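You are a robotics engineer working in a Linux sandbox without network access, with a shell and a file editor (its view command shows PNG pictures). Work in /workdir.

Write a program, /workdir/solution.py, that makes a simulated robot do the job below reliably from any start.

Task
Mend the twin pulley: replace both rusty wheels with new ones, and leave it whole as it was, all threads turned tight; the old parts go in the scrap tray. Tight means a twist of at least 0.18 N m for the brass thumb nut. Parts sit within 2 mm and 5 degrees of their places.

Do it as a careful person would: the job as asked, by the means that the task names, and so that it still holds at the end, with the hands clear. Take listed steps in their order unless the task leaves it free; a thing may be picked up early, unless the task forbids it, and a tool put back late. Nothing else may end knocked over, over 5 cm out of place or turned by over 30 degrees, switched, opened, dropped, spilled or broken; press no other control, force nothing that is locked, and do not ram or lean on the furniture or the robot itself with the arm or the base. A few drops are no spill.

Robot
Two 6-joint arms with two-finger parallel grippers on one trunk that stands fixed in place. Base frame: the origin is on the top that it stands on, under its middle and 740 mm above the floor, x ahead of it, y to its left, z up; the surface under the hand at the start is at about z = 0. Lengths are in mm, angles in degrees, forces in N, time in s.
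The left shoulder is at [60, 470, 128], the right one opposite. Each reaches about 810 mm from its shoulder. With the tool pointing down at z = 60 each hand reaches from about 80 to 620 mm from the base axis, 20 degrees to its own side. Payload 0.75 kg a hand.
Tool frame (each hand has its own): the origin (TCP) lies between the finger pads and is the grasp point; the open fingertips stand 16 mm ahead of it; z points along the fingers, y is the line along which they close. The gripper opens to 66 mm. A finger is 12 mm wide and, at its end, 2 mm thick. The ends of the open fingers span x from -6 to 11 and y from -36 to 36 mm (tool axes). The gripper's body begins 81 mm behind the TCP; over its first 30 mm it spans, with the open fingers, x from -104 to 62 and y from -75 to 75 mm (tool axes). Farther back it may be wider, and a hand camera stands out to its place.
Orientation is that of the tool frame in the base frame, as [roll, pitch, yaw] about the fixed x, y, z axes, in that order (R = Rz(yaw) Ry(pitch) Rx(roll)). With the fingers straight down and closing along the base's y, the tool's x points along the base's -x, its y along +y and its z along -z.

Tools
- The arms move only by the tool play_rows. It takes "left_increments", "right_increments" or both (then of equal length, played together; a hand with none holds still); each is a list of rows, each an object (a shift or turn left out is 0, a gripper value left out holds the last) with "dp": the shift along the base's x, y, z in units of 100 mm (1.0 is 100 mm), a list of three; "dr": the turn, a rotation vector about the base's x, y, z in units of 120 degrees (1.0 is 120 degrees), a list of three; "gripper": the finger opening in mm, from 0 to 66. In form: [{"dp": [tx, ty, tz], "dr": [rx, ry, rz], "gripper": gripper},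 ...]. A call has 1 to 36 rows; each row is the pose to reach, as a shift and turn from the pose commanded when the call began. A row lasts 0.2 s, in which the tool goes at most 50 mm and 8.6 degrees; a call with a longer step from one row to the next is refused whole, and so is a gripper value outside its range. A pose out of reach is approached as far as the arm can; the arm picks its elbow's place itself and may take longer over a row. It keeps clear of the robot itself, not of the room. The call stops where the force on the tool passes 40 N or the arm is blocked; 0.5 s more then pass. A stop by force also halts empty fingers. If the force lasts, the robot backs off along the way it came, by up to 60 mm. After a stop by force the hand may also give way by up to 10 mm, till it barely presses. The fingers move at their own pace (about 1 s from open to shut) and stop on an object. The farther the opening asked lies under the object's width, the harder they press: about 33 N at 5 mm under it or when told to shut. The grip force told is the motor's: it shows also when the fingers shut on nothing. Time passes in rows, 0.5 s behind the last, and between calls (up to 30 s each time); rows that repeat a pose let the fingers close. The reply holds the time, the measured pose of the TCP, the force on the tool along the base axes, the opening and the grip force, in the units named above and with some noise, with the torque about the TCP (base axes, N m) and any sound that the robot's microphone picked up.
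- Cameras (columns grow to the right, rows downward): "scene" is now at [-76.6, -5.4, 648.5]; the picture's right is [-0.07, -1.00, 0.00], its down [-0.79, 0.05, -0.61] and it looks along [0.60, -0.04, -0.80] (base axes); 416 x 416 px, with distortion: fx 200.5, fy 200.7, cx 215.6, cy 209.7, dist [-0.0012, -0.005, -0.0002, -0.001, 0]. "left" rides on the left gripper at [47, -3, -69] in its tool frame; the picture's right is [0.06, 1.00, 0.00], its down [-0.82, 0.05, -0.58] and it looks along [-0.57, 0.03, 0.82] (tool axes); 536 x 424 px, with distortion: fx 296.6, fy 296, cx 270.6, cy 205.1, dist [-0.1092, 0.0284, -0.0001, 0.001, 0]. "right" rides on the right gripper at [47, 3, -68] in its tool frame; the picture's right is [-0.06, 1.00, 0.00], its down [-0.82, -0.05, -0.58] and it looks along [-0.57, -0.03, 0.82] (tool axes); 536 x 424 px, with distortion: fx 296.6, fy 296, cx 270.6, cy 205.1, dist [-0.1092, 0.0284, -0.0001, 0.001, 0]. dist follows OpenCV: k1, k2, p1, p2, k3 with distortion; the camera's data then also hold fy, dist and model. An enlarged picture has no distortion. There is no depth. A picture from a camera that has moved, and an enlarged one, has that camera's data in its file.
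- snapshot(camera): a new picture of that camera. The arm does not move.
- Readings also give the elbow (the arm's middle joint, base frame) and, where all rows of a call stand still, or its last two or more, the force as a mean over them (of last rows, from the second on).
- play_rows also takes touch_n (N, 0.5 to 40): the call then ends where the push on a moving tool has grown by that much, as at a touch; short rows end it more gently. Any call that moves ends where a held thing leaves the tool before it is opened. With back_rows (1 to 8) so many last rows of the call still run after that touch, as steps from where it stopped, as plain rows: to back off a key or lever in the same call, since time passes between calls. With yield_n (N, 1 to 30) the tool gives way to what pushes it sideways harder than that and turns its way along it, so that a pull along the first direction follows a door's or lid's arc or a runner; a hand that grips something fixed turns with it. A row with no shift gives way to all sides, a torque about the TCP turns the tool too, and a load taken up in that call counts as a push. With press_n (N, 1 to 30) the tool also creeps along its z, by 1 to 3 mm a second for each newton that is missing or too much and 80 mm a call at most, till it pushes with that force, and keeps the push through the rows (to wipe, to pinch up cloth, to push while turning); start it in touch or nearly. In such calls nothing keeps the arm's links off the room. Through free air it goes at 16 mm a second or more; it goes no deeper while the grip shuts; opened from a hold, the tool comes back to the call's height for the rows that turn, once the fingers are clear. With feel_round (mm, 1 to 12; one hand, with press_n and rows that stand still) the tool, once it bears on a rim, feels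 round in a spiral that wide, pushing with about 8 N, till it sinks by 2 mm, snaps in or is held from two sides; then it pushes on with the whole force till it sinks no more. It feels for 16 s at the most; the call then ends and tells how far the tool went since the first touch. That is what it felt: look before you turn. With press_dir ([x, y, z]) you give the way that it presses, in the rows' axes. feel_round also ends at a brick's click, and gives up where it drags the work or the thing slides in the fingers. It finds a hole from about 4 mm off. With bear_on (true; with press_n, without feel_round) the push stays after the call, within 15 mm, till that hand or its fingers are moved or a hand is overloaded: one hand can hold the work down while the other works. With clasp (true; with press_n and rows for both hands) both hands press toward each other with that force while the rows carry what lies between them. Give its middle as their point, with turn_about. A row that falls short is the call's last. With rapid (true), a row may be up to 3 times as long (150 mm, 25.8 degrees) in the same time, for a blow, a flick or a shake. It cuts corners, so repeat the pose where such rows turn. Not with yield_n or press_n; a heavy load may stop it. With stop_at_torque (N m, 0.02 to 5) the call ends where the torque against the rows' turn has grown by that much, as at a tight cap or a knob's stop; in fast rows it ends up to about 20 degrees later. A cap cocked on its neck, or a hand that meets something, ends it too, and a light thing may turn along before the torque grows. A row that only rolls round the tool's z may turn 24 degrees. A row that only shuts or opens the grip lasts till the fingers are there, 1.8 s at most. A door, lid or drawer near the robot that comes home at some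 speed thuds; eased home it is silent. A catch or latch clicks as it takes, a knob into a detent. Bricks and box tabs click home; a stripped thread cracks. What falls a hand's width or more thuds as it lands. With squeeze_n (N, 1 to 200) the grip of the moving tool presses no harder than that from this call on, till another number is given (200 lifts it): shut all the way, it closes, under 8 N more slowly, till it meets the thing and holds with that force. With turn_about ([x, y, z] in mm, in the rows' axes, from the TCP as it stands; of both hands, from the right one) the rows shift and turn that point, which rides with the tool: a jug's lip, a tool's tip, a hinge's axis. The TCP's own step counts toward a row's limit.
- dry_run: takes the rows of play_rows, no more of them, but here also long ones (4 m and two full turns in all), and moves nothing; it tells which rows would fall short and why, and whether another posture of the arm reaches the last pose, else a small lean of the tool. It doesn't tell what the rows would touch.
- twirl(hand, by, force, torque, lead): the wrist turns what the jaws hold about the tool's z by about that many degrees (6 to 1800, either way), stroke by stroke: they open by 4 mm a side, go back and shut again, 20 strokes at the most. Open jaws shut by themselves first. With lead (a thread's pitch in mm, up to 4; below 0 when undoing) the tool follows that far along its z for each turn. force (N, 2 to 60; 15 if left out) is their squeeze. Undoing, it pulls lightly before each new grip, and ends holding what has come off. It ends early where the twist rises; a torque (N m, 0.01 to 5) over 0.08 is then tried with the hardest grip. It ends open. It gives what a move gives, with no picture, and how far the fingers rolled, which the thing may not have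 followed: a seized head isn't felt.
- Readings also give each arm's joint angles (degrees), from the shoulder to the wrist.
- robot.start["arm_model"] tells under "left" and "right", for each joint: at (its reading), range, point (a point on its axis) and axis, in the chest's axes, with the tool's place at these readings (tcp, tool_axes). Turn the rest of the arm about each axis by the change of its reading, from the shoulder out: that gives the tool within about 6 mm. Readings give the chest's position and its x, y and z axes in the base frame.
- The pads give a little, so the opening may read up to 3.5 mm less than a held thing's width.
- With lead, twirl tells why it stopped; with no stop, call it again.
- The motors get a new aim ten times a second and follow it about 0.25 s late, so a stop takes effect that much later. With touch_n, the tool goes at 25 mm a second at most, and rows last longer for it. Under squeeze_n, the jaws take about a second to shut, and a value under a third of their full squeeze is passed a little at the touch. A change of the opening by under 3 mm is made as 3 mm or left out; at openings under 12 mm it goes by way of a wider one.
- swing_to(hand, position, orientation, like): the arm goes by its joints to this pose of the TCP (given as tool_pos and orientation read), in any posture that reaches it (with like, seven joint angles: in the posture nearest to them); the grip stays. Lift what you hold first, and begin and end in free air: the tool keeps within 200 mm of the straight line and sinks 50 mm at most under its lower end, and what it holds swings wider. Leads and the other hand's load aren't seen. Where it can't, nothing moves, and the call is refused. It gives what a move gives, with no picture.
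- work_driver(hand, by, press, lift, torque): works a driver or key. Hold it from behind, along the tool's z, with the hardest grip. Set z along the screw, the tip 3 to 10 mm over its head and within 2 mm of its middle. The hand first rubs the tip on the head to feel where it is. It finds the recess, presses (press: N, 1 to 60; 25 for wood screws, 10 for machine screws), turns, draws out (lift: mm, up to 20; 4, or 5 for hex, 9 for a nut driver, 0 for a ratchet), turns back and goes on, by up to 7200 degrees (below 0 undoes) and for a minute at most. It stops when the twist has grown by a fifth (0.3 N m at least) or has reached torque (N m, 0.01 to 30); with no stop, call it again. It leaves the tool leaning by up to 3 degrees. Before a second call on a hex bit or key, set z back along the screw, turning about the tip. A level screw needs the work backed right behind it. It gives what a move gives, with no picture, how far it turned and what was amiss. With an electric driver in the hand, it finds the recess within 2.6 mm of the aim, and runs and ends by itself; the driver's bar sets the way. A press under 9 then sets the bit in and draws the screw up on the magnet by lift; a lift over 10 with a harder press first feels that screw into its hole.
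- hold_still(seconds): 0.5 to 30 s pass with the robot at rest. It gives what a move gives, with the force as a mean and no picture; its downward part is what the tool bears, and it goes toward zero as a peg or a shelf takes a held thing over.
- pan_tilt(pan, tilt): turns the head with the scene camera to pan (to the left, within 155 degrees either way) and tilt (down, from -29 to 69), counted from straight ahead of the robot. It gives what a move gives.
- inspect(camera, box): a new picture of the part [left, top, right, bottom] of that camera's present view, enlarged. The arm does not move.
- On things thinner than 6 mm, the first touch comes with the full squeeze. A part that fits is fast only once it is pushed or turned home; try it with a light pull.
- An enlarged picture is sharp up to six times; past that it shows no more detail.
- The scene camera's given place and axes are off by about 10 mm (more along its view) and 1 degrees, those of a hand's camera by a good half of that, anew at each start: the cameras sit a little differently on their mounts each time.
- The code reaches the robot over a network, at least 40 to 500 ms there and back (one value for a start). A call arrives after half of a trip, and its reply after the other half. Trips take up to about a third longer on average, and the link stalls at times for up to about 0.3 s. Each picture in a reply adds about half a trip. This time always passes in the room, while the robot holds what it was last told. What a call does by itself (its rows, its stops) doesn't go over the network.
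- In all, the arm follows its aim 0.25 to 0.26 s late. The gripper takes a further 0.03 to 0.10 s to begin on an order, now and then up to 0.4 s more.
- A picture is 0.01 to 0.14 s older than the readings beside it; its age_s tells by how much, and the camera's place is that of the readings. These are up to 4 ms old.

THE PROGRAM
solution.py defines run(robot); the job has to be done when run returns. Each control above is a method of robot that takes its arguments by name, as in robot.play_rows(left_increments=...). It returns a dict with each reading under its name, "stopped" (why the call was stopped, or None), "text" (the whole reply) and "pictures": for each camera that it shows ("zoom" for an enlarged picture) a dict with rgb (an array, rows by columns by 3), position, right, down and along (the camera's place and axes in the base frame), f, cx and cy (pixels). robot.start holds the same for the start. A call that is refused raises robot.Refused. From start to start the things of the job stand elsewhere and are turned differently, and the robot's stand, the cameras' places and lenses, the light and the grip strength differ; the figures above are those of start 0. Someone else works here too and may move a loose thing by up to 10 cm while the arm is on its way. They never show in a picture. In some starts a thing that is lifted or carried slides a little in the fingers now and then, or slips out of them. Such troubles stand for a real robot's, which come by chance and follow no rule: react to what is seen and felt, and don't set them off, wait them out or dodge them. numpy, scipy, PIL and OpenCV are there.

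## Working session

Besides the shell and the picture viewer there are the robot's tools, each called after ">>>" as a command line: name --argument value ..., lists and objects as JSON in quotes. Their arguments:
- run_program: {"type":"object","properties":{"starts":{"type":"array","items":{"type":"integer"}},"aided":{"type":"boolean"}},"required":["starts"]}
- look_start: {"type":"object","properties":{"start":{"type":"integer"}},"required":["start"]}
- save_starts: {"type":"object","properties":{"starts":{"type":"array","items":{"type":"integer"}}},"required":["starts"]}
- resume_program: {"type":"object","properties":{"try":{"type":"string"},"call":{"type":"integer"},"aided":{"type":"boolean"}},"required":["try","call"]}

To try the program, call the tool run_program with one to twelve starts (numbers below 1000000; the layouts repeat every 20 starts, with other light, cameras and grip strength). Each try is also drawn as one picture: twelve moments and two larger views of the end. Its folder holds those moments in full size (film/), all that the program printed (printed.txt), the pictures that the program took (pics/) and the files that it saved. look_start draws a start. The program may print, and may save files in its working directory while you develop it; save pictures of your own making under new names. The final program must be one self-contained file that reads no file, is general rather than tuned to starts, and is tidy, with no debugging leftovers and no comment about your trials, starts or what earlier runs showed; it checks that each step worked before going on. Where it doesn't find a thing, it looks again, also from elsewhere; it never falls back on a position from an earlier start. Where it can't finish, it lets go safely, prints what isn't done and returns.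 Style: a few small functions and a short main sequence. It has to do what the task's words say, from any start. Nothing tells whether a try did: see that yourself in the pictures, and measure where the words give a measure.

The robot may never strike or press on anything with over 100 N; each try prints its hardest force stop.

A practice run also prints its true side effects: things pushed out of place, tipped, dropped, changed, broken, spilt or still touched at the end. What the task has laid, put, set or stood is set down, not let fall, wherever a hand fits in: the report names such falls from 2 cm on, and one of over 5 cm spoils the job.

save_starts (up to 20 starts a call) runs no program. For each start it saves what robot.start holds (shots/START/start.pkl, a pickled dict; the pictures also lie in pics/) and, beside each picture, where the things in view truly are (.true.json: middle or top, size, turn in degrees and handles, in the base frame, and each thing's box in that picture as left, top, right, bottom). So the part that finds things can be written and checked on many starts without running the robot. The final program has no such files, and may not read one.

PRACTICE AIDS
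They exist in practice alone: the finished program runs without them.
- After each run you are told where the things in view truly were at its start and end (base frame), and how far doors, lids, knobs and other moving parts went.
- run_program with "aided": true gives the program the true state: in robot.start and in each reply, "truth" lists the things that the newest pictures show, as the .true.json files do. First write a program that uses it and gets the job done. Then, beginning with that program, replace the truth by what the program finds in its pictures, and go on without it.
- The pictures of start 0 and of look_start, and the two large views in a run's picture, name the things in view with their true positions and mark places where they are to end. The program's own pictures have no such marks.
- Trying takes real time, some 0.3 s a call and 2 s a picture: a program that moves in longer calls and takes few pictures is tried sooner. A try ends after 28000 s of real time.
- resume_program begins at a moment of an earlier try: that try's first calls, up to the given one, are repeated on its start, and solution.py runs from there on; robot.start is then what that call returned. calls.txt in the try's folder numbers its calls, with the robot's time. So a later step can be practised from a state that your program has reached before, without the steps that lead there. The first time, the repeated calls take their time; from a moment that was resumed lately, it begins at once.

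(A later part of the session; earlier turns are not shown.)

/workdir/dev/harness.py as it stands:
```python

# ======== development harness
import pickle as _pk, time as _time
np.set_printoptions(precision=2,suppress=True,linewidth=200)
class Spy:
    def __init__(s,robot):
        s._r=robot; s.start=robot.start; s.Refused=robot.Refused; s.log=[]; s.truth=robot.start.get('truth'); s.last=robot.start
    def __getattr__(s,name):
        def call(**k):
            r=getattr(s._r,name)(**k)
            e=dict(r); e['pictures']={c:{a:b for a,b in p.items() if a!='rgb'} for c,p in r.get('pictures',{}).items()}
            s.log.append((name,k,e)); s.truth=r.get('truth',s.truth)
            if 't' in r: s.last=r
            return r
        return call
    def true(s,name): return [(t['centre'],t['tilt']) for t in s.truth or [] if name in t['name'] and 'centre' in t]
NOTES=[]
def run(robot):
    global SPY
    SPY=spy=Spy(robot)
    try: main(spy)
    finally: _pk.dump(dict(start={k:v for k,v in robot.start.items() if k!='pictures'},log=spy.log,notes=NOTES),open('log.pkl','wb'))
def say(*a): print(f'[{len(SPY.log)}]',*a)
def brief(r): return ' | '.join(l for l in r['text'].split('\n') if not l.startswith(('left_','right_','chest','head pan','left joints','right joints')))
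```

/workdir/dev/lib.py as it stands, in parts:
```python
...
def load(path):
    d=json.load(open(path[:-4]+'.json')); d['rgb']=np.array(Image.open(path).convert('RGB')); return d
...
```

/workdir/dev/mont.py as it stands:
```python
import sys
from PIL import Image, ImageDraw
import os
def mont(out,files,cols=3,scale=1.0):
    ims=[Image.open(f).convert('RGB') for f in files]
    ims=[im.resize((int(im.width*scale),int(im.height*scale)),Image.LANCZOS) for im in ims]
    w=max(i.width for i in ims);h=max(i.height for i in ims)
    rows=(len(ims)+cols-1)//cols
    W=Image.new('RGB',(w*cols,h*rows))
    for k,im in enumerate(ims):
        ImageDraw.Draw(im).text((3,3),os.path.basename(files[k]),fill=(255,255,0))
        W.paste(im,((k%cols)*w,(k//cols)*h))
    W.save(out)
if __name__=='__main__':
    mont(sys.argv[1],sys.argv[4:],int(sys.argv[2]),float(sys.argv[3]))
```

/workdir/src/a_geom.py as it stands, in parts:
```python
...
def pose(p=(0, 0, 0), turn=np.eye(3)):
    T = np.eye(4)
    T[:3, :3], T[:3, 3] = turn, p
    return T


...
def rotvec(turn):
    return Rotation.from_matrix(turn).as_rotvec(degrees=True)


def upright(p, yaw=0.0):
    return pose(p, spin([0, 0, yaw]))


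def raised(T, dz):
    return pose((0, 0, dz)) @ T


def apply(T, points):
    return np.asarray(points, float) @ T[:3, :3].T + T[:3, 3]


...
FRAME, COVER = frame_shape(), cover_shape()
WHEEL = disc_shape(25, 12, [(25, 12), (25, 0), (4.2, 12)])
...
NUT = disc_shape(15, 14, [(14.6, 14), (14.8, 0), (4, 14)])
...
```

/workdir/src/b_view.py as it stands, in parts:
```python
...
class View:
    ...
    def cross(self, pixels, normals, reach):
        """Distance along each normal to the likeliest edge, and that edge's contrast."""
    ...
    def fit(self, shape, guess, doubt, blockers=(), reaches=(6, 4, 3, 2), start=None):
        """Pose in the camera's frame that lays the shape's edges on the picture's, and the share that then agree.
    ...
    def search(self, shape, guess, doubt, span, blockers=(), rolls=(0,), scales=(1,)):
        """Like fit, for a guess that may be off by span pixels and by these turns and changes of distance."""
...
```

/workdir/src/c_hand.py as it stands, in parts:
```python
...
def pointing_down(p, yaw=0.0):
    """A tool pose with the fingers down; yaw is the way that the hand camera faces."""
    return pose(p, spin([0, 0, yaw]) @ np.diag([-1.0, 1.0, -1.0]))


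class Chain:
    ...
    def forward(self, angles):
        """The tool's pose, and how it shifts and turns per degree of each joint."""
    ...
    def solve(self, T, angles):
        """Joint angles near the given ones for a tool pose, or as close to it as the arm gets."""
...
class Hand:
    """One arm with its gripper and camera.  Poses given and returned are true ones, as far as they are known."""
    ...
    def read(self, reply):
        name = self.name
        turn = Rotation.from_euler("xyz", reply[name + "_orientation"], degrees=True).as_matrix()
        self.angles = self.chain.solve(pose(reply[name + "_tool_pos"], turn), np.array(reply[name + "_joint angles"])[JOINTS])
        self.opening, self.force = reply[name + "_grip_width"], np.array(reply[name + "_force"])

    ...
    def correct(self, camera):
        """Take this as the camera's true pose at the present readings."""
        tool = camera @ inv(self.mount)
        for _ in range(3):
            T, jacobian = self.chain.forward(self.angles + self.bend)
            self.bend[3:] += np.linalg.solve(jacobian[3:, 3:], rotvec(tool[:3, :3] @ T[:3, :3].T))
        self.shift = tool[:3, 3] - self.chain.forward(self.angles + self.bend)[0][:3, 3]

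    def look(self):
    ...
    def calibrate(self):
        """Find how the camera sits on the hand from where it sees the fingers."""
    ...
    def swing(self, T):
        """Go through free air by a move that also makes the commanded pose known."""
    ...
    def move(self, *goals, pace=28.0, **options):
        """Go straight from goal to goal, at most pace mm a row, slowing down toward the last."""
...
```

View /workdir/dev/m.png

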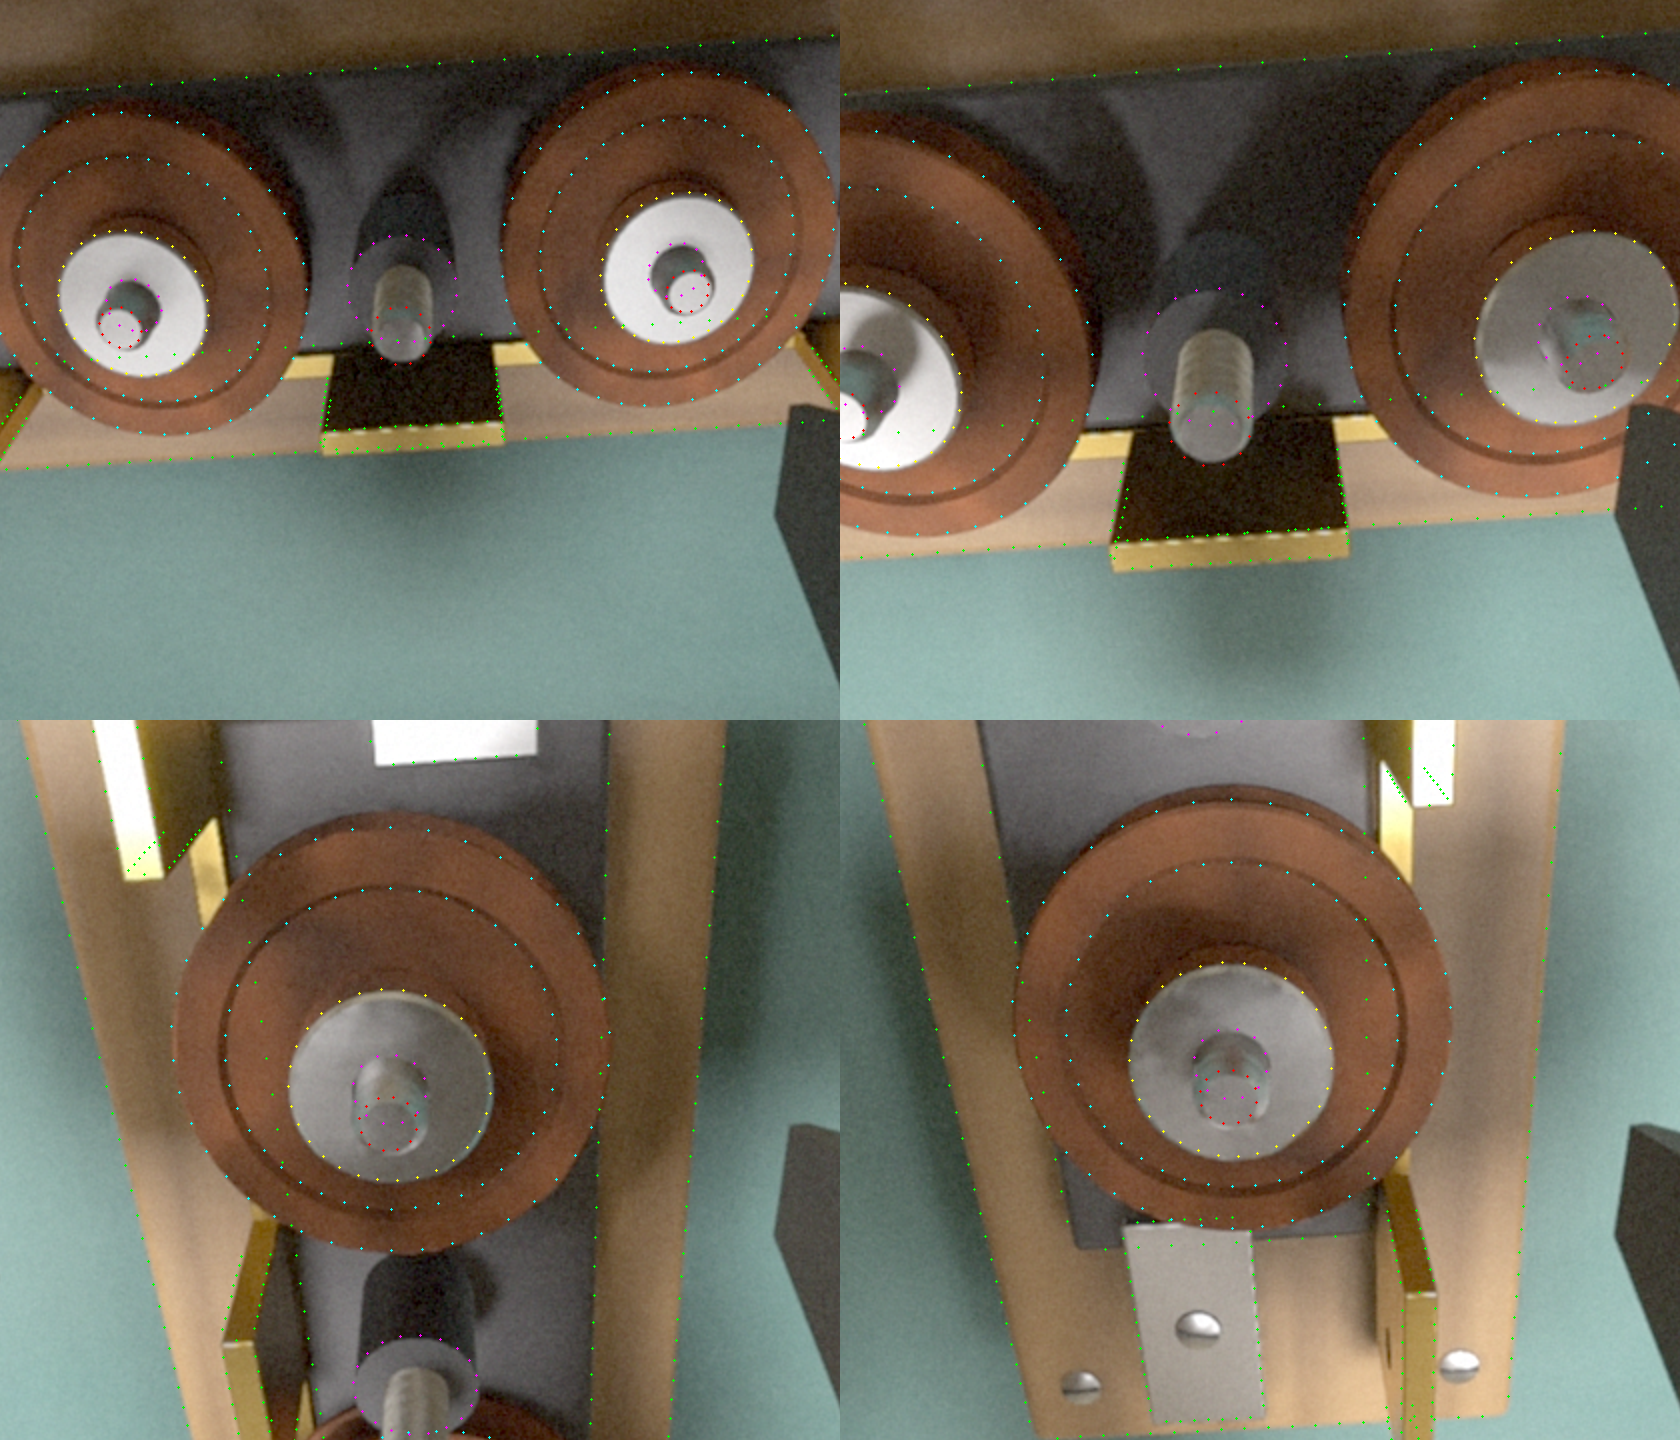

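```bash
cd /workdir && cat dev/e3.py && head -c 3500 runs/008_start0/printed.txt; cat dev/t_scene.py; python3 dev/mont.py dev/m.png 3 1.3 shots/1/pics/*scene.png shots/12/pics/*scene.png shots/14/pics/*scene.png shots/16/pics/*scene.png shots/17/pics/*scene.png shots/6/pics/*scene.png
```

```text
def main(d,robot):
    T={t['name']:t for t in robot.start['truth']}
    P=np.array(T['pulley cover plate']['centre'])*[1,1,0]
    for h,s in (('right',1),('left',-1)):
        o='left' if h=='right' else 'right'
        d.move(o,[280,s*380,260],DOWN)
        d.move(h,[230,-s*250,200],DOWN)
        for g in (50,33,18,0,66):
            d.move(h,[230,-s*250,200],DOWN,g=g,hold=4); d.snap(h,tag=f'fing {h}')
        K=d.kin[h]; q=K.ik(*d.cmd[h],d.q(h))
        for a in (1,-1,1,-1):
            for sg in ([1,1,1,1,1,1],[1,-1,1,-1,1,-1]):
                p,R,_=K.fk(q+a*np.array(sg)*2.5); d.play(h,d.line(h,p,R,15),tag=f'band {h}')
        d.move(h,P+[0,0,200],DOWN)
        for yaw in (-90,-45,0,45,90):
            d.move(h,P+[0,0,125],rz(yaw*s)@DOWN,hold=1); d.snap(h,tag=f'eye {h}')
        d.move(h,P+[0,-s*20,100],DOWN,hold=1); d.snap(h,tag=f'eye {h}')
        for z in (80,70,64,58):
            r=d.move(h,P+[0,-s*5,z],DOWN,step=5,tag=f'down {h}'); d.snap(h,tag=f'touch {h}')
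        d.move(h,P+[0,0,200],DOWN)
[2] left True [ 45.3   -5.93 -66.8 ]
[4] right True [ 46.79   6.9  -64.59]
[5] go (-10, 0, 160) [ 1.4 -3.4 -5. ]
[6] sight 0.82 tool [ -9.41  -2.08 157.4 ] tilt 0.9 jump [-0.56  1.11  2.19] F [-0.5 -2.1 -1. ]
[9] go (0, 0, 100) [-0.12  0.48 -0.92]
[10] sight 0.8 tool [-1.03  0.59 98.72] tilt 0.7 jump [-0.77  0.25 -0.64] F [-0.5 -1.6 -2.1]
[13] go (0, 0, 75) [ 0.17  0.01 -0.72]
[14] sight 0.75 tool [ 0.95  0.43 74.78] tilt 0.4 jump [0.68 0.71 0.06] F [-0.7 -1.3 -0.4]
[15] t: 60.3 | fingers rolled: -390.0 | strokes: 3 | stopped: the grip shut on nothing 41.2 [ 3.05 -4.3  73.25] -137.3655148849827 [([290.0, -80.0, 65.0], 0)]
[17] t: 130.4 | fingers rolled: -710.0 | strokes: 5 66.0 [-3.95 -2.94 82.45] 44.219103770035815 [([290.0, -80.0, 67.0], 0)]
[19] t: 195.9 | fingers rolled: -710.0 | strokes: 5 45.3 [-0.03  0.74 81.73] 32.11301549976453 [([290.0, -80.0, 70.0], 0)]
[21] t: 259.5 | fingers rolled: -720.0 | strokes: 5 44.4 [ 0.6  -2.6  86.37] 30.1941617939255 [([286.0, -89.0, 69.0], 45)]
import sys,pickle,json,time
exec(open('src/a_geom.py').read()+open('src/b_view.py').read())
np.set_printoptions(precision=1,suppress=True,linewidth=200)
ims=[]
for i in range(20):
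    s=pickle.load(open(f'shots/{i}/start.pkl','rb')); v=View(s['pictures']['scene'])
    tr=json.load(open(f'shots/{i}/pics/000_scene.true.json'))['things']
    g=lambda n:[np.array(t['centre'][:2]) for t in tr if n in t['name'] and 'centre' in t]
    t0=time.time()
    P=Plan(v,(-120,-640),(620,560),10,3.0)
    def at(p,r=8): 
        m=norm(P.xy-p,axis=-1)<r; return np.r_[np.median(P.warmth[m]),np.median(P.colour[m][:,1]-P.colour[m][:,2]),np.median(P.colour[m][:,1])].round(2).tolist()
    red=((P.warmth-0.9)/0.3).clip(0,1)
    st,T=P.best(red,TRAY.size,range(-90,90,10))
    sp,F=P.best(P.filled*(1-0.7*red),(90,230,40),range(-90,90,6))
    print(i,'tray',round(st,2),T[:2,3]-g('tray')[0],round(yaw_of(T)),'pul',round(sp,2),F[:2,3]-g('cover')[0],round(yaw_of(F)),'| w',at(g('new')[0]),at(g('new')[1]),'tray',at(g('tray')[0],30),'mat',at(g('tray')[0]-(110,60),30),round(time.time()-t0,1))
    if i%4==0: ims.append(np.hstack([np.exp(P.colour).clip(0,255),np.repeat(P.filled[...,None]*255,3,2)])[::-1,::-1])
ims.append(ims[0]*0)
cv2.imwrite('dev/m.png',np.vstack([np.hstack(ims[i:i+2]) for i in (0,2,4)])[...,::-1].astype('uint8'))
```

View /workdir/dev/m.png

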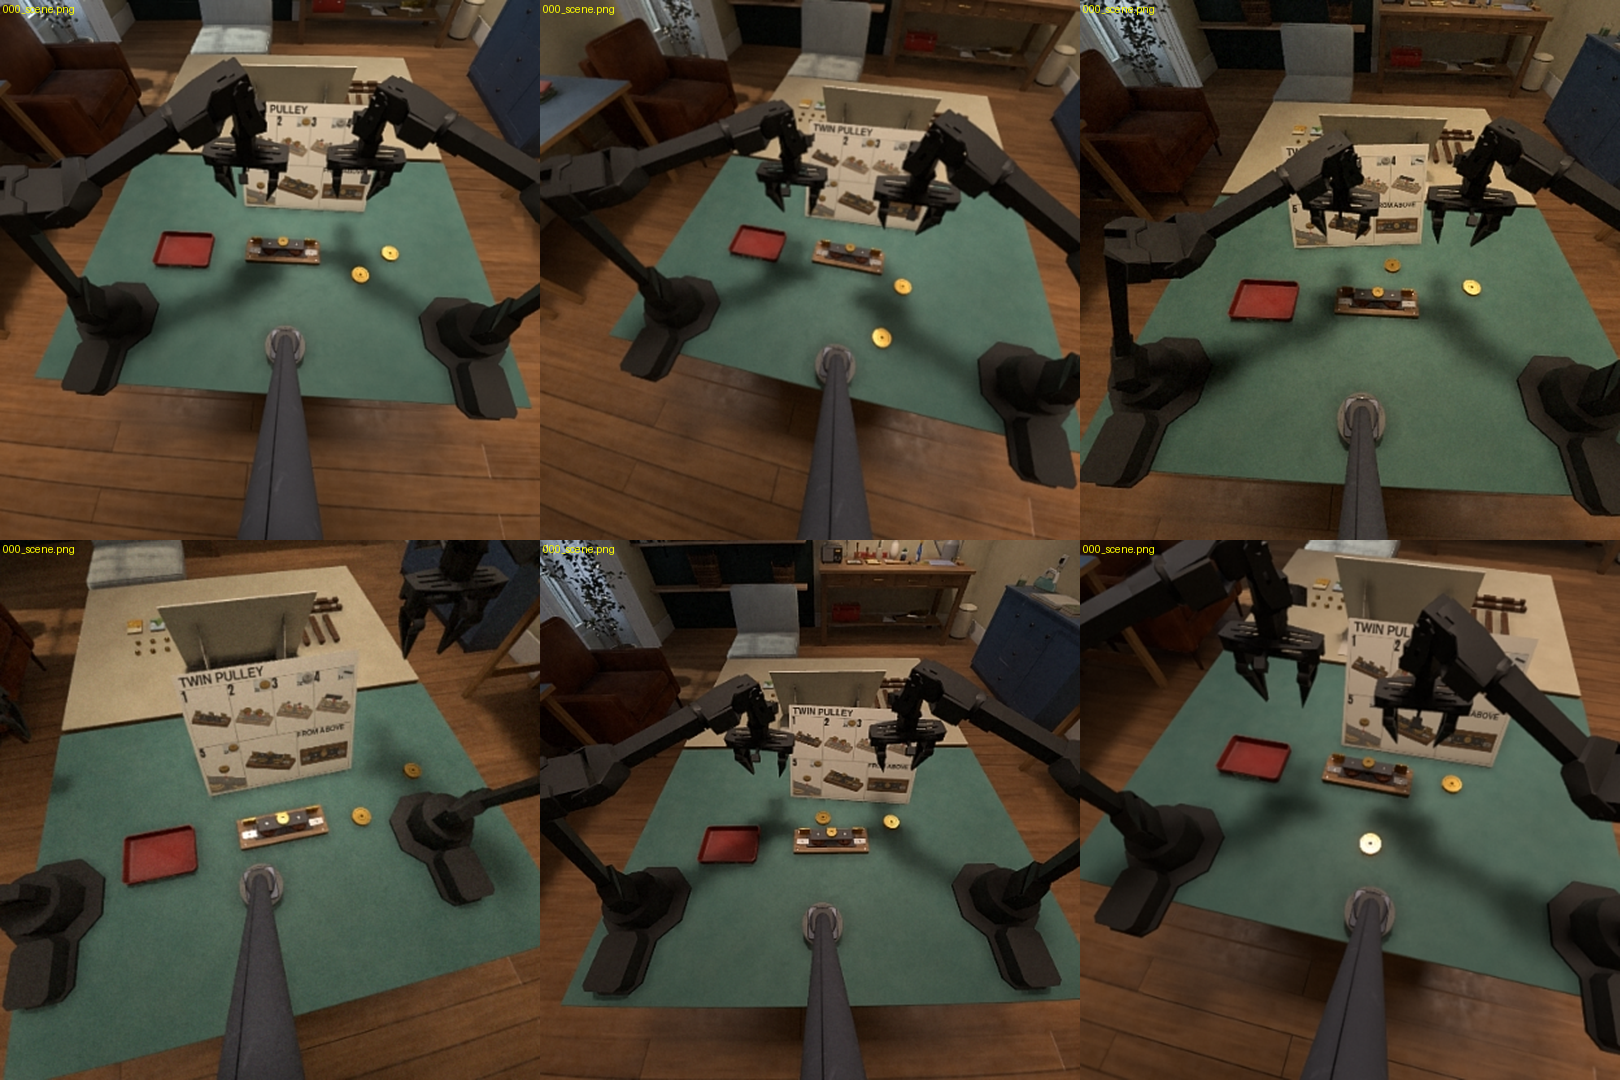

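```bash
cd /workdir && cat > dev/e5.py <<'EOF'
def main(robot):
    h=Hand(robot,'right')
    def raw(dq,n=1):
        o=h.chain.forward(h.command)[0]; h.command=h.command+dq; T=h.chain.forward(h.command)[0]
        h.read(robot.play_rows(right_increments=[{"dp": list((T[:3, 3] - o[:3, 3]) / 100), "dr": list(rotvec(T[:3, :3] @ o[:3, :3].T) / 120)}]*n))
    for p in ((300,-230,130),(260,30,130)):
        h.swing(pointing_down(p,40)); q0,c0=h.angles.copy(),h.command.copy(); out=[]
        for s in [1]*9+[-1]*18+[1]*12:
            raw(s*np.array([0,0,0,.08,.08,0])); out.append(np.r_[(h.command-c0)[3],h.angles-q0])
        NOTES.append(np.array(out)); q0,c0=h.angles.copy(),h.command.copy(); out=[]
        for s in [1]*8+[-1]*16+[1]*12:
            raw(s*np.array([.15,.2,.2,0,0,0])); out.append(np.r_[(h.command-c0)[1],h.angles-q0])
        NOTES.append(np.array(out))
EOF
cat src/a_geom.py src/b_view.py src/c_hand.py dev/harness.py dev/e5.py > solution.py
```

```text
(no output)
```

>>> run_program --starts '[100,101]'

```text
start 100: the program crashed; ended at 58 s after 77 calls; force stops 0; side effects: none; picture: runs/010_start100/film.png
truly, at the start (base frame, mm): new wheel middle [276.0, -268.0, 6.0], turned -166.0 degrees; new wheel middle [141.0, -208.0, 6.0], turned -126.0 degrees; pulley cover plate middle [290.0, -80.0, 53.0], turned -90.0 degrees; brass thumb nut middle [290.0, -80.0, 64.0], turned -90.0 degrees; rusty wheel middle [290.0, -40.0, 34.0], turned -90.0 degrees; rusty wheel middle [290.0, -120.0, 34.0], turned -90.0 degrees; scrap tray top [280.0, 230.0, 4.0], turned -90.0 degrees; leaflet middle [529.0, -85.0, 133.0], turned -88.0 degrees; scrap tray middle [280.0, 230.0, 14.0], turned -90.0 degrees
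truly, at the end (base frame, mm): new wheel middle [276.0, -268.0, 6.0], turned -166.0 degrees; new wheel middle [141.0, -208.0, 6.0], turned -126.0 degrees; pulley cover plate middle [290.0, -80.0, 53.0], turned -90.0 degrees; brass thumb nut middle [290.0, -80.0, 64.0], turned -90.0 degrees; rusty wheel middle [290.0, -40.0, 34.0], turned -90.0 degrees; rusty wheel middle [290.0, -120.0, 34.0], turned -90.0 degrees; scrap tray top [280.0, 230.0, 4.0], turned -90.0 degrees; leaflet middle [529.0, -85.0, 133.0], turned -88.0 degrees; scrap tray middle [280.0, 230.0, 14.0], turned -90.0 degrees
Traceback (most recent call last):
  File "solution.py", line 484, in run
    try: main(spy)
         ~~~~^^^^^
  File "solution.py", line 494, in main
    h.swing(pointing_down(p,40)); q0,c0=h.angles.copy(),h.command.copy(); out=[]
    ~~~~~~~^^^^^^^^^^^^^^^^^^^^^
  File "solution.py", line 400, in swing
    self.read(self.robot.swing_to(hand=self.name, position=list(aim[:3, 3]), like=list(np.insert(self.command, 2, 0.0)),
              ~~~~~~~~~~~~~~~~~~~^^^^^^^^^^^^^^^^^^^^^^^^^^^^^^^^^^^^^^^^^^^^^^^^^^^^^^^^^^^^^^^^^^^^^^^^^^^^^^^^^^^^^^^
  File "solution.py", line 473, in call
    r=getattr(s._r,name)(**k)
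Refused: it found no way there; nothing moved

start 101: the program crashed; ended at 59 s after 77 calls; force stops 0; side effects: none; picture: runs/010_start101/film.png
truly, at the start (base frame, mm): new wheel middle [301.0, -316.0, 6.0], turned 97.0 degrees; new wheel middle [221.0, -216.0, 6.0], turned 111.0 degrees; pulley cover plate middle [290.0, 20.0, 53.0], turned -90.0 degrees; brass thumb nut middle [290.0, 20.0, 64.0], turned -90.0 degrees; rusty wheel middle [290.0, 60.0, 34.0], turned -90.0 degrees; rusty wheel middle [290.0, -20.0, 34.0], turned -90.0 degrees; scrap tray top [280.0, 330.0, 4.0], turned -90.0 degrees; leaflet middle [569.0, -46.0, 133.0], turned -91.0 degrees; scrap tray middle [280.0, 330.0, 14.0], turned -90.0 degrees
truly, at the end (base frame, mm): new wheel middle [301.0, -316.0, 6.0], turned 97.0 degrees; new wheel middle [221.0, -216.0, 6.0], turned 111.0 degrees; pulley cover plate middle [290.0, 20.0, 53.0], turned -90.0 degrees; brass thumb nut middle [290.0, 20.0, 64.0], turned -90.0 degrees; rusty wheel middle [290.0, 60.0, 34.0], turned -90.0 degrees; rusty wheel middle [290.0, -20.0, 34.0], turned -90.0 degrees; scrap tray top [280.0, 330.0, 4.0], turned -90.0 degrees; leaflet middle [569.0, -46.0, 133.0], turned -91.0 degrees; scrap tray middle [280.0, 330.0, 14.0], turned -90.0 degrees
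Traceback (most recent call last):
  File "solution.py", line 484, in run
    try: main(spy)
         ~~~~^^^^^
  File "solution.py", line 494, in main
    h.swing(pointing_down(p,40)); q0,c0=h.angles.copy(),h.command.copy(); out=[]
    ~~~~~~~^^^^^^^^^^^^^^^^^^^^^
  File "solution.py", line 400, in swing
    self.read(self.robot.swing_to(hand=self.name, position=list(aim[:3, 3]), like=list(np.insert(self.command, 2, 0.0)),
              ~~~~~~~~~~~~~~~~~~~^^^^^^^^^^^^^^^^^^^^^^^^^^^^^^^^^^^^^^^^^^^^^^^^^^^^^^^^^^^^^^^^^^^^^^^^^^^^^^^^^^^^^^^
  File "solution.py", line 473, in call
    r=getattr(s._r,name)(**k)
Refused: it found no way there; nothing moved
```

```bash
cd /workdir && python3 -c "
import pickle,glob,numpy as np
np.set_printoptions(precision=2,suppress=True,linewidth=250)
for f in sorted(glob.glob('runs/010*/log.pkl')):
    n=pickle.load(open(f,'rb'))['notes']; print(f)
    for k,a in enumerate(n):
        for j in ((4,5) if k%2==0 else (1,2,3)): print(j-1,' '.join('%d'%round(100*x) for x in a[:,j]))
        if k%2==0: print('  others',abs(a[:,[1,2,3]]).max(0))
"
```

```text
runs/010_start100/log.pkl
3 -1 -1 22 22 22 22 47 47 47 47 47 47 47 47 21 21 21 21 21 -14 -14 -14 -38 -38 -38 -38 -62 -63 -63 -63 -41 -41 -41 -41 -19 -19 -15 6 8
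4 -15 -28 -4 -4 -4 -5 29 29 28 28 30 30 29 31 -7 -8 -10 -8 -8 -35 -33 -33 -60 -60 -60 -58 -85 -95 -95 -99 -94 -94 -95 -97 -87 -87 -47 -49 -29
  others [0.19 0.41 0.59]
0 1 5 20 37 52 64 70 77 79 85 86 85 63 47 45 28 15 6 -42 -40 -46 -83 -89 -101 -104 -103 -100 -72 -68 -49 -47 -32 -10 6 12 20
1 -6 -5 -5 2 19 40 62 75 76 74 71 75 77 68 34 4 4 0 -2 -52 -86 -90 -121 -121 -135 -132 -136 -129 -131 -108 -96 -73 -48 -35 -8 10
2 9 29 46 50 73 90 120 134 140 142 144 135 129 114 97 84 23 -2 -26 -33 -40 -67 -74 -112 -105 -111 -106 -107 -68 -61 -42 -24 -18 20 35 53
runs/010_start101/log.pkl
3 0 0 0 33 33 34 34 69 69 69 69 68 68 53 53 53 53 30 27 27 27 27 -37 -37 -38 -53 -53 -53 -53 -31 -20 -20 -20 -26 -26 7 7 7 41
4 -5 -9 -12 1 0 19 17 43 42 42 43 32 32 -10 -10 -6 -5 -18 -54 -55 -55 -55 -52 -51 -60 -107 -107 -109 -109 -101 -102 -103 -103 -48 -48 -47 -47 -47 -29
  others [0.36 0.43 0.58]
0 4 6 11 28 55 76 83 84 86 86 85 76 65 49 43 34 26 3 -16 -20 -56 -56 -76 -85 -86 -86 -87 -88 -88 -59 -55 -49 -47 -27 3 8
1 -2 -2 2 23 30 65 86 95 114 118 116 115 91 53 50 33 29 -15 -17 -37 -74 -82 -115 -114 -118 -119 -121 -117 -109 -107 -96 -53 -47 -20 -9 3
2 0 3 25 20 46 69 101 123 126 125 122 121 114 98 68 50 20 11 -35 -37 -40 -51 -65 -111 -110 -111 -110 -113 -97 -56 -40 -34 -13 -4 22 51
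```

```bash
cd /workdir && python3 -c "
import pickle,glob,numpy as np
np.set_printoptions(precision=2,suppress=True,linewidth=250)
for f in sorted(glob.glob('runs/010*/log.pkl'))[:1]:
    d=pickle.load(open(f,'rb')); a=d['notes'][0]
    for j in (1,2,3,6): print(j-1,' '.join('%d'%round(100*x) for x in a[:,j]))
    c=np.zeros(3); p0=np.array(d['log'][0][2]['right_tool_pos'])
    for n,k,r in d['log'][1:40]:
        c+=np.array(k['right_increments'][0]['dp'])*100
        print(r['t'],c,np.array(r['right_tool_pos'])-p0,r['right_joint angles'],r['right_force'])
"
```

```text
0 1 8 12 13 13 13 17 17 17 17 18 19 18 18 13 13 13 13 13 16 16 15 13 14 14 13 18 18 18 18 13 13 13 14 16 16 19 17 14
1 -7 -11 -15 -17 -17 -19 -17 -17 -20 -20 -22 -23 -24 -25 -23 -25 -25 -25 -25 -27 -28 -29 -34 -35 -35 -34 -36 -37 -37 -39 -35 -35 -37 -38 -41 -41 -39 -40 -39
2 13 30 37 39 39 42 35 35 38 38 38 40 41 40 38 42 43 42 42 43 42 44 47 48 48 45 46 47 47 52 52 52 55 57 59 59 57 58 57
5 -9 -12 -36 -35 -35 -35 -28 -28 -28 -28 -27 -26 -27 -27 -34 -34 -34 -43 -43 -49 -49 -50 -44 -43 -43 -44 -41 -40 -40 -40 -53 -53 -53 -51 -47 -47 -46 -45 -48
2.0 [-0.38 -0.01  0.  ] [-0.1 -0.1 -0.2] [44.8, 0.6, 0.0, 109.9, -0.1, 71.0, 5.4] [1.6, 2.1, 0.5]
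2.7 [-0.77 -0.02  0.  ] [-0.7 -0.1 -0.8] [45.0, 0.6, 0.0, 110.0, -0.1, 70.9, 5.4] [2.0, 2.2, -0.2]
3.5 [-1.15 -0.03  0.  ] [-2.3 -0.3 -0.9] [45.0, 0.6, 0.0, 110.0, 0.1, 71.1, 5.2] [1.0, 1.7, 0.3]
4.2 [-1.53 -0.04  0.01] [-2.4 -0.3 -0.9] [45.0, 0.6, 0.0, 110.0, 0.1, 71.2, 5.2] [1.1, 1.6, 0.2]
5.0 [-1.92 -0.05  0.01] [-2.4 -0.3 -0.9] [45.0, 0.5, 0.0, 110.0, 0.1, 71.2, 5.2] [1.1, 2.3, -0.7]
5.8 [-2.3  -0.06  0.01] [-2.5 -0.4 -0.9] [45.0, 0.5, 0.0, 110.1, 0.2, 71.2, 5.2] [2.4, 1.0, 0.2]
6.5 [-2.69 -0.07  0.02] [-3.8 -0.2 -0.6] [45.0, 0.5, 0.0, 110.1, 0.4, 71.4, 5.2] [0.9, 0.8, -1.0]
7.3 [-3.07 -0.08  0.02] [-3.8 -0.2 -0.6] [45.0, 0.5, 0.0, 110.1, 0.4, 71.4, 5.2] [0.9, 0.9, -0.2]
8.0 [-3.45 -0.09  0.03] [-3.9 -0.3 -0.6] [45.0, 0.5, 0.0, 110.1, 0.4, 71.4, 5.2] [0.6, 0.7, -0.1]
8.8 [-3.07 -0.08  0.02] [-3.9 -0.3 -0.6] [45.0, 0.5, 0.0, 110.1, 0.4, 71.4, 5.2] [0.9, 1.2, -0.1]
9.5 [-2.69 -0.07  0.02] [-4.  -0.3 -0.5] [45.0, 0.5, 0.0, 110.1, 0.4, 71.4, 5.2] [1.7, 0.6, -0.5]
10.3 [-2.3  -0.06  0.01] [-4.1 -0.3 -0.5] [45.0, 0.5, 0.0, 110.1, 0.4, 71.5, 5.2] [0.6, 1.1, -0.5]
11.1 [-1.92 -0.05  0.01] [-4.1 -0.4 -0.5] [45.0, 0.5, 0.0, 110.1, 0.4, 71.5, 5.2] [0.1, 0.7, -1.1]
11.8 [-1.53 -0.04  0.01] [-4.1 -0.4 -0.4] [45.0, 0.5, 0.0, 110.1, 0.4, 71.5, 5.2] [0.8, -0.7, -0.8]
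12.6 [-1.15 -0.03  0.  ] [-2.3 -0.2 -0.5] [45.0, 0.5, 0.0, 110.1, 0.1, 71.1, 5.2] [0.7, 0.8, 0.0]
13.3 [-0.77 -0.02  0.  ] [-2.4 -0.3 -0.5] [45.0, 0.5, 0.0, 110.1, 0.1, 71.1, 5.2] [0.4, 1.9, 0.1]
14.1 [-0.38 -0.01  0.  ] [-2.4 -0.3 -0.6] [45.0, 0.4, 0.0, 110.1, 0.1, 71.1, 5.2] [0.8, 1.2, 0.8]
14.8 [0. 0. 0.] [-2.4 -0.3 -0.5] [45.0, 0.4, 0.0, 110.1, 0.1, 71.1, 5.1] [0.6, 0.6, -0.8]
15.6 [0.38 0.01 0.  ] [-2.4 -0.3 -0.5] [45.0, 0.4, 0.0, 110.1, 0.1, 71.1, 5.1] [0.6, 0.5, -0.4]
16.4 [0.77 0.02 0.  ] [-1.1 -0.4 -0.5] [45.0, 0.4, 0.0, 110.1, -0.2, 70.9, 5.0] [1.6, -0.3, 0.5]
17.1 [1.15 0.03 0.  ] [-1.1 -0.4 -0.4] [45.0, 0.4, 0.0, 110.1, -0.2, 70.9, 5.0] [0.8, 1.5, 0.2]
17.9 [1.53 0.05 0.01] [-1.1 -0.5 -0.4] [45.0, 0.4, 0.0, 110.1, -0.2, 70.9, 5.0] [0.3, 1.6, 0.3]
18.6 [1.92 0.06 0.01] [ 0.1 -0.6 -0.3] [45.0, 0.4, 0.0, 110.1, -0.4, 70.6, 5.1] [1.3, 0.5, -0.7]
19.4 [2.3  0.07 0.01] [ 0.  -0.6 -0.3] [45.0, 0.4, 0.0, 110.2, -0.5, 70.6, 5.1] [-0.4, -0.1, -1.0]
20.1 [2.68 0.08 0.02] [ 0.  -0.6 -0.3] [45.0, 0.4, 0.0, 110.2, -0.5, 70.6, 5.1] [0.0, 0.4, 0.5]
20.9 [3.06 0.1  0.02] [ 0.1 -0.6 -0.2] [45.0, 0.4, 0.0, 110.1, -0.5, 70.6, 5.1] [-0.6, 0.6, 0.1]
21.7 [3.45 0.11 0.03] [ 1.1 -0.3 -0.1] [45.0, 0.4, 0.0, 110.2, -0.7, 70.3, 5.1] [0.4, 0.9, -0.4]
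22.4 [3.06 0.1  0.02] [ 1.3 -0.1 -0.1] [45.0, 0.4, 0.0, 110.2, -0.7, 70.2, 5.1] [1.2, 0.7, -0.1]
23.2 [2.68 0.08 0.02] [ 1.3 -0.1 -0.1] [45.0, 0.3, 0.0, 110.2, -0.7, 70.2, 5.1] [1.9, -0.4, 0.0]
23.9 [2.3  0.07 0.01] [ 1.2 -0.2 -0.3] [45.0, 0.3, 0.0, 110.2, -0.7, 70.2, 5.1] [2.2, 1.6, 1.0]
24.7 [1.92 0.06 0.01] [ 0.8  0.  -0.5] [45.0, 0.3, 0.0, 110.2, -0.5, 70.2, 5.1] [0.3, 1.1, 0.3]
25.4 [1.53 0.05 0.01] [ 0.8  0.  -0.5] [45.0, 0.3, 0.0, 110.2, -0.5, 70.2, 5.1] [1.1, 1.3, -0.6]
26.2 [1.15 0.03 0.  ] [ 0.7 -0.1 -0.5] [45.0, 0.3, 0.0, 110.3, -0.5, 70.2, 5.1] [1.0, 1.4, -0.3]
27.0 [0.77 0.02 0.  ] [ 0.6 -0.1 -0.6] [45.0, 0.3, 0.0, 110.3, -0.5, 70.2, 5.1] [0.5, 2.0, -0.2]
27.7 [0.38 0.01 0.  ] [-0.3  0.2 -0.5] [45.0, 0.3, 0.0, 110.3, -0.2, 70.2, 5.1] [1.2, 1.0, 0.4]
28.5 [ 0.  0. -0.] [-0.3  0.2 -0.5] [45.0, 0.3, 0.0, 110.3, -0.2, 70.2, 5.1] [0.9, 1.1, 0.2]
29.2 [-0.38 -0.01  0.  ] [-1.4 -0.5 -0.5] [45.0, 0.3, 0.0, 110.3, -0.2, 70.7, 5.1] [-0.5, 0.2, -0.3]
30.0 [-0.77 -0.02  0.  ] [-1.8 -0.1 -0.5] [45.0, 0.3, 0.0, 110.3, 0.0, 70.7, 5.0] [0.9, 0.3, -0.8]
30.8 [-1.15 -0.03  0.  ] [-2.2 -0.6 -0.5] [45.0, 0.3, 0.0, 110.3, 0.0, 70.8, 5.0] [0.3, 0.7, -0.6]
```

```bash
cd /workdir && cat > dev/e6.py <<'EOF'
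def main(robot):
    L,R=Hand(robot,'left'),Hand(robot,'right')
    W=upright((*robot.true('cover')[0][0][:2],0))
    for h in(L,R):
        h.swing(pointing_down((280,h.side*430,280))); h.calibrate()
    h=R if W[1,3]<0 else L
    on=[(NUT,pose((0,0,57))),(COVER,pose((0,0,49)))]+[(WHEEL,pose((0,y,28))) for y in(-40,40)]
    def sight(wide=False):
        v=h.look(); G=inv(v.T)@W; B=[(s,G@T) for s,T in on]
        T,q=v.search(FRAME,G,(15,15,15,4,4,4),70,B,(-4,0,4),(.94,1,1.06)) if wide else v.fit(FRAME,G,(2,2,2,.8,.8,.8),B,(10,6,4,3,2))
        h.correct(W@inv(T))
    def raw(*dqs):
        o=h.chain.forward(h.command)[0]; rows=[]
        for dq in dqs:
            T=h.chain.forward(h.command+dq)[0]
            rows.append({"dp": list((T[:3, 3] - o[:3, 3]) / 100), "dr": list(rotvec(T[:3, :3] @ o[:3, :3].T) / 120)})
        h.command=h.command+dq; h.read(robot.play_rows(**{h.name+'_increments':rows}))
    h.move(W@pointing_down((-10,0,160))); sight(True)
    rng=np.random.default_rng(1); P=(0,0,17)
    for k in range(12):
        y=40*(-1)**k; G=W@pointing_down((0,y,100),-90*h.side)
        h.move(raised(G,15)); h.move(G); sight(True); goal=apply(G,P); out=[]
        for i in range(5):
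            miss=(goal-apply(h.tool,P))[:2]; out.append(norm(miss))
            if i==4: break
            T,J=h.chain.forward(h.angles+h.bend); Jp=J[:3]+np.radians(np.cross(J[3:].T,T[:3,:3]@P)).T
            d=np.zeros(6); d[3:5]=np.linalg.solve(Jp[:2,3:5],miss); u=np.array([0,0,0,1,1,0.])
            q0=h.angles.copy(); t0=h.tool
            if k%3==0: raw(d)
            elif k%3==1: raw(d-u,d-u,d)
            else: raw(d-1.5*u,d-1.5*u,d-.75*u,d)
            q1=h.angles.copy(); t1=h.tool; sight(); NOTES.append((k,i,d,q1-q0,h.angles-q1,(h.tool-t1)[:3,3]))
        q0=h.angles.copy(); a=apply(h.tool,P); T,J=h.chain.forward(h.angles+h.bend); Jp=J[:3]+np.radians(np.cross(J[3:].T,T[:3,:3]@P)).T
        d=np.eye(6)[1]*-8/Jp[2,1]; raw(d/2,d*1.5); sight(); b=apply(h.tool,P)-a
        say(k%3,np.array(out),'dip',b,'unforeseen',(b-Jp[:,1]*b[2]/Jp[2,1])[:2],h.angles-q0); h.lead=np.zeros(6)
EOF
cat src/a_geom.py src/b_view.py src/c_hand.py dev/harness.py dev/e6.py > solution.py
```

```text
(no output)
```

>>> run_program --starts '[100,106]' --aided true

```text
start 100: the program ran to its end; ended at 118 s after 162 calls; force stops 0; side effects: none; picture: runs/011_start100/film.png
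truly, at the start (base frame, mm): new wheel middle [276.0, -268.0, 6.0], turned -166.0 degrees; new wheel middle [141.0, -208.0, 6.0], turned -126.0 degrees; pulley cover plate middle [290.0, -80.0, 53.0], turned -90.0 degrees; brass thumb nut middle [290.0, -80.0, 64.0], turned -90.0 degrees; rusty wheel middle [290.0, -40.0, 34.0], turned -90.0 degrees; rusty wheel middle [290.0, -120.0, 34.0], turned -90.0 degrees; scrap tray top [280.0, 230.0, 4.0], turned -90.0 degrees; leaflet middle [529.0, -85.0, 133.0], turned -88.0 degrees; scrap tray middle [280.0, 230.0, 14.0], turned -90.0 degrees
truly, at the end (base frame, mm): new wheel middle [276.0, -268.0, 6.0], turned -166.0 degrees; new wheel middle [141.0, -208.0, 6.0], turned -126.0 degrees; pulley cover plate middle [290.0, -80.0, 53.0], turned -90.0 degrees; brass thumb nut middle [290.0, -80.0, 64.0], turned -90.0 degrees; rusty wheel middle [290.0, -40.0, 34.0], turned -90.0 degrees; rusty wheel middle [290.0, -120.0, 34.0], turned -90.0 degrees; scrap tray top [280.0, 230.0, 4.0], turned -90.0 degrees; leaflet middle [529.0, -85.0, 133.0], turned -88.0 degrees; scrap tray middle [280.0, 230.0, 14.0], turned -90.0 degrees
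[19] 0 [1.6  1.14 0.44 0.42 1.02] dip [ 0.14 -0.37 -9.27] unforeseen [0.6  0.49] [-0.02  1.09 -0.03 -0.06 -0.21 -0.01]
[32] 1 [0.54 0.55 0.75 0.41 0.33] dip [-1.9  -0.73 -6.78] unforeseen [-1.47 -0.08] [0.   0.88 0.11 0.31 0.13 0.01]
[45] 2 [1.66 0.4  1.7  0.68 1.75] dip [-1.95 -0.62 -8.69] unforeseen [-1.51  0.2 ] [0.03 0.98 0.07 0.35 0.06 0.01]
[58] 0 [0.8  0.81 0.99 0.72 0.77] dip [-0.31  0.23 -4.32] unforeseen [-0.04  0.65] [-0.02  0.52  0.12  0.1  -0.31  0.13]
[71] 1 [1.16 0.86 0.4  1.7  0.54] dip [ -1.98  -0.87 -11.42] unforeseen [-1.39  0.24] [ 0.    1.33 -0.01  0.32  0.13 -0.01]
[84] 2 [1.55 1.6  1.28 1.89 1.96] dip [ -2.39  -2.05 -11.28] unforeseen [-1.64 -0.92] [0.03 1.53 0.08 0.25 0.32 0.01]
[97] 0 [1.99 1.55 0.66 0.74 0.53] dip [ -0.78  -0.96 -11.77] unforeseen [-0.18  0.16] [-0.01  1.33  0.17  0.04 -0.18  0.  ]
[110] 1 [0.65 0.9  1.18 0.58 0.91] dip [-1.14 -1.27 -2.95] unforeseen [-0.95 -0.98] [-0.04  0.36  0.06  0.11  0.34 -0.16]
[123] 2 [1.69 0.23 1.07 0.99 0.98] dip [ -2.48  -1.02 -11.21] unforeseen [-1.92  0.03] [0.11 1.33 0.02 0.16 0.09 0.18]
[136] 0 [1.24 1.46 0.93 0.98 0.92] dip [ -0.79  -0.84 -10.22] unforeseen [-0.13  0.17] [-0.02  1.34  0.13  0.07 -0.28 -0.01]
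[149] 1 [1.52 0.65 0.51 0.47 0.96] dip [-0.83  0.41 -3.79] unforeseen [-0.63  0.79] [ 0.04  0.52 -0.08  0.19 -0.03  0.08]
[162] 2 [1.71 1.88 0.4  0.88 0.83] dip [-0.64 -0.37 -4.33] unforeseen [-0.36  0.05] [-0.01  0.58  0.09  0.09 -0.02  0.24]

start 106: the program ran to its end; ended at 123 s after 162 calls; force stops 0; side effects: none; picture: runs/011_start106/film.png
truly, at the start (base frame, mm): new wheel middle [363.0, -149.0, 6.0], turned -42.0 degrees; new wheel middle [154.0, 27.0, 6.0], turned 163.0 degrees; pulley cover plate middle [340.0, 70.0, 53.0], turned -90.0 degrees; brass thumb nut middle [340.0, 70.0, 64.0], turned -90.0 degrees; rusty wheel middle [340.0, 110.0, 34.0], turned -90.0 degrees; rusty wheel middle [340.0, 30.0, 34.0], turned -90.0 degrees; scrap tray top [330.0, 380.0, 4.0], turned -90.0 degrees; leaflet middle [535.0, -43.0, 133.0], turned -89.0 degrees; scrap tray middle [330.0, 380.0, 14.0], turned -90.0 degrees
truly, at the end (base frame, mm): new wheel middle [363.0, -149.0, 6.0], turned -42.0 degrees; new wheel middle [154.0, 27.0, 6.0], turned 163.0 degrees; pulley cover plate middle [340.0, 70.0, 53.0], turned -90.0 degrees; brass thumb nut middle [340.0, 70.0, 64.0], turned -90.0 degrees; rusty wheel middle [340.0, 110.0, 34.0], turned -90.0 degrees; rusty wheel middle [340.0, 30.0, 34.0], turned -90.0 degrees; scrap tray top [330.0, 380.0, 4.0], turned -90.0 degrees; leaflet middle [535.0, -43.0, 133.0], turned -89.0 degrees; scrap tray middle [330.0, 380.0, 14.0], turned -90.0 degrees
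[19] 0 [0.92 0.41 0.28 0.39 0.41] dip [ 0.06  0.01 -2.16] unforeseen [ 0.2  -0.17] [-0.04  0.09  0.26  0.02 -0.39 -0.09]
[32] 1 [0.45 0.33 0.69 0.99 0.94] dip [-1.02  0.8  -4.8 ] unforeseen [-0.77  0.37] [0.03 0.53 0.04 0.08 0.1  0.07]
[45] 2 [1.41 2.32 1.4  0.88 1.28] dip [-1.28  0.95 -3.26] unforeseen [-1.08  0.68] [-0.01  0.34  0.1   0.16  0.18 -0.02]
[58] 0 [1.94 0.22 0.29 0.23 0.24] dip [-1.35  1.88 -9.5 ] unforeseen [-0.89  1.12] [-0.    0.75  0.59  0.04 -0.23 -0.01]
[71] 1 [0.83 1.22 0.58 0.3  0.99] dip [-0.7   1.35 -8.95] unforeseen [-0.13  0.56] [-0.01  1.14 -0.01 -0.03  0.08 -0.07]
[84] 2 [1.45 0.79 0.75 1.1  1.5 ] dip [-1.05  1.36 -4.13] unforeseen [-0.82  0.98] [-0.02  0.42  0.02  0.04  0.3  -0.03]
[97] 0 [0.83 0.81 0.18 0.17 0.2 ] dip [ 0.21  0.47 -2.96] unforeseen [0.4  0.23] [-0.06  0.35 -0.04  0.05  0.   -0.19]
[110] 1 [1.43 1.05 0.73 1.29 0.2 ] dip [-2.25  0.81 -8.94] unforeseen [-1.79  0.04] [ 0.01  0.98  0.01  0.38  0.25 -0.  ]
[123] 2 [1.16 0.76 1.89 0.12 2.24] dip [-0.08 -0.45 -2.47] unforeseen [ 0.08 -0.66] [ 0.01  0.28  0.04  0.12 -0.16  0.08]
[136] 0 [0.13 0.44 0.66 0.34 0.45] dip [-0.22  0.13 -5.63] unforeseen [ 0.07 -0.35] [-0.01  0.32  0.56  0.01 -0.73 -0.02]
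[149] 1 [1.74 1.49 1.33 1.4  1.82] dip [-0.11 -1.02 -2.23] unforeseen [ 0.03 -1.21] [-0.04  0.31 -0.02  0.27 -0.28 -0.02]
[162] 2 [0.94 0.73 0.45 2.24 0.2 ] dip [-0.61  0.13 -3.72] unforeseen [-0.41 -0.2 ] [ 0.    0.37  0.09  0.09 -0.04 -0.  ]
```

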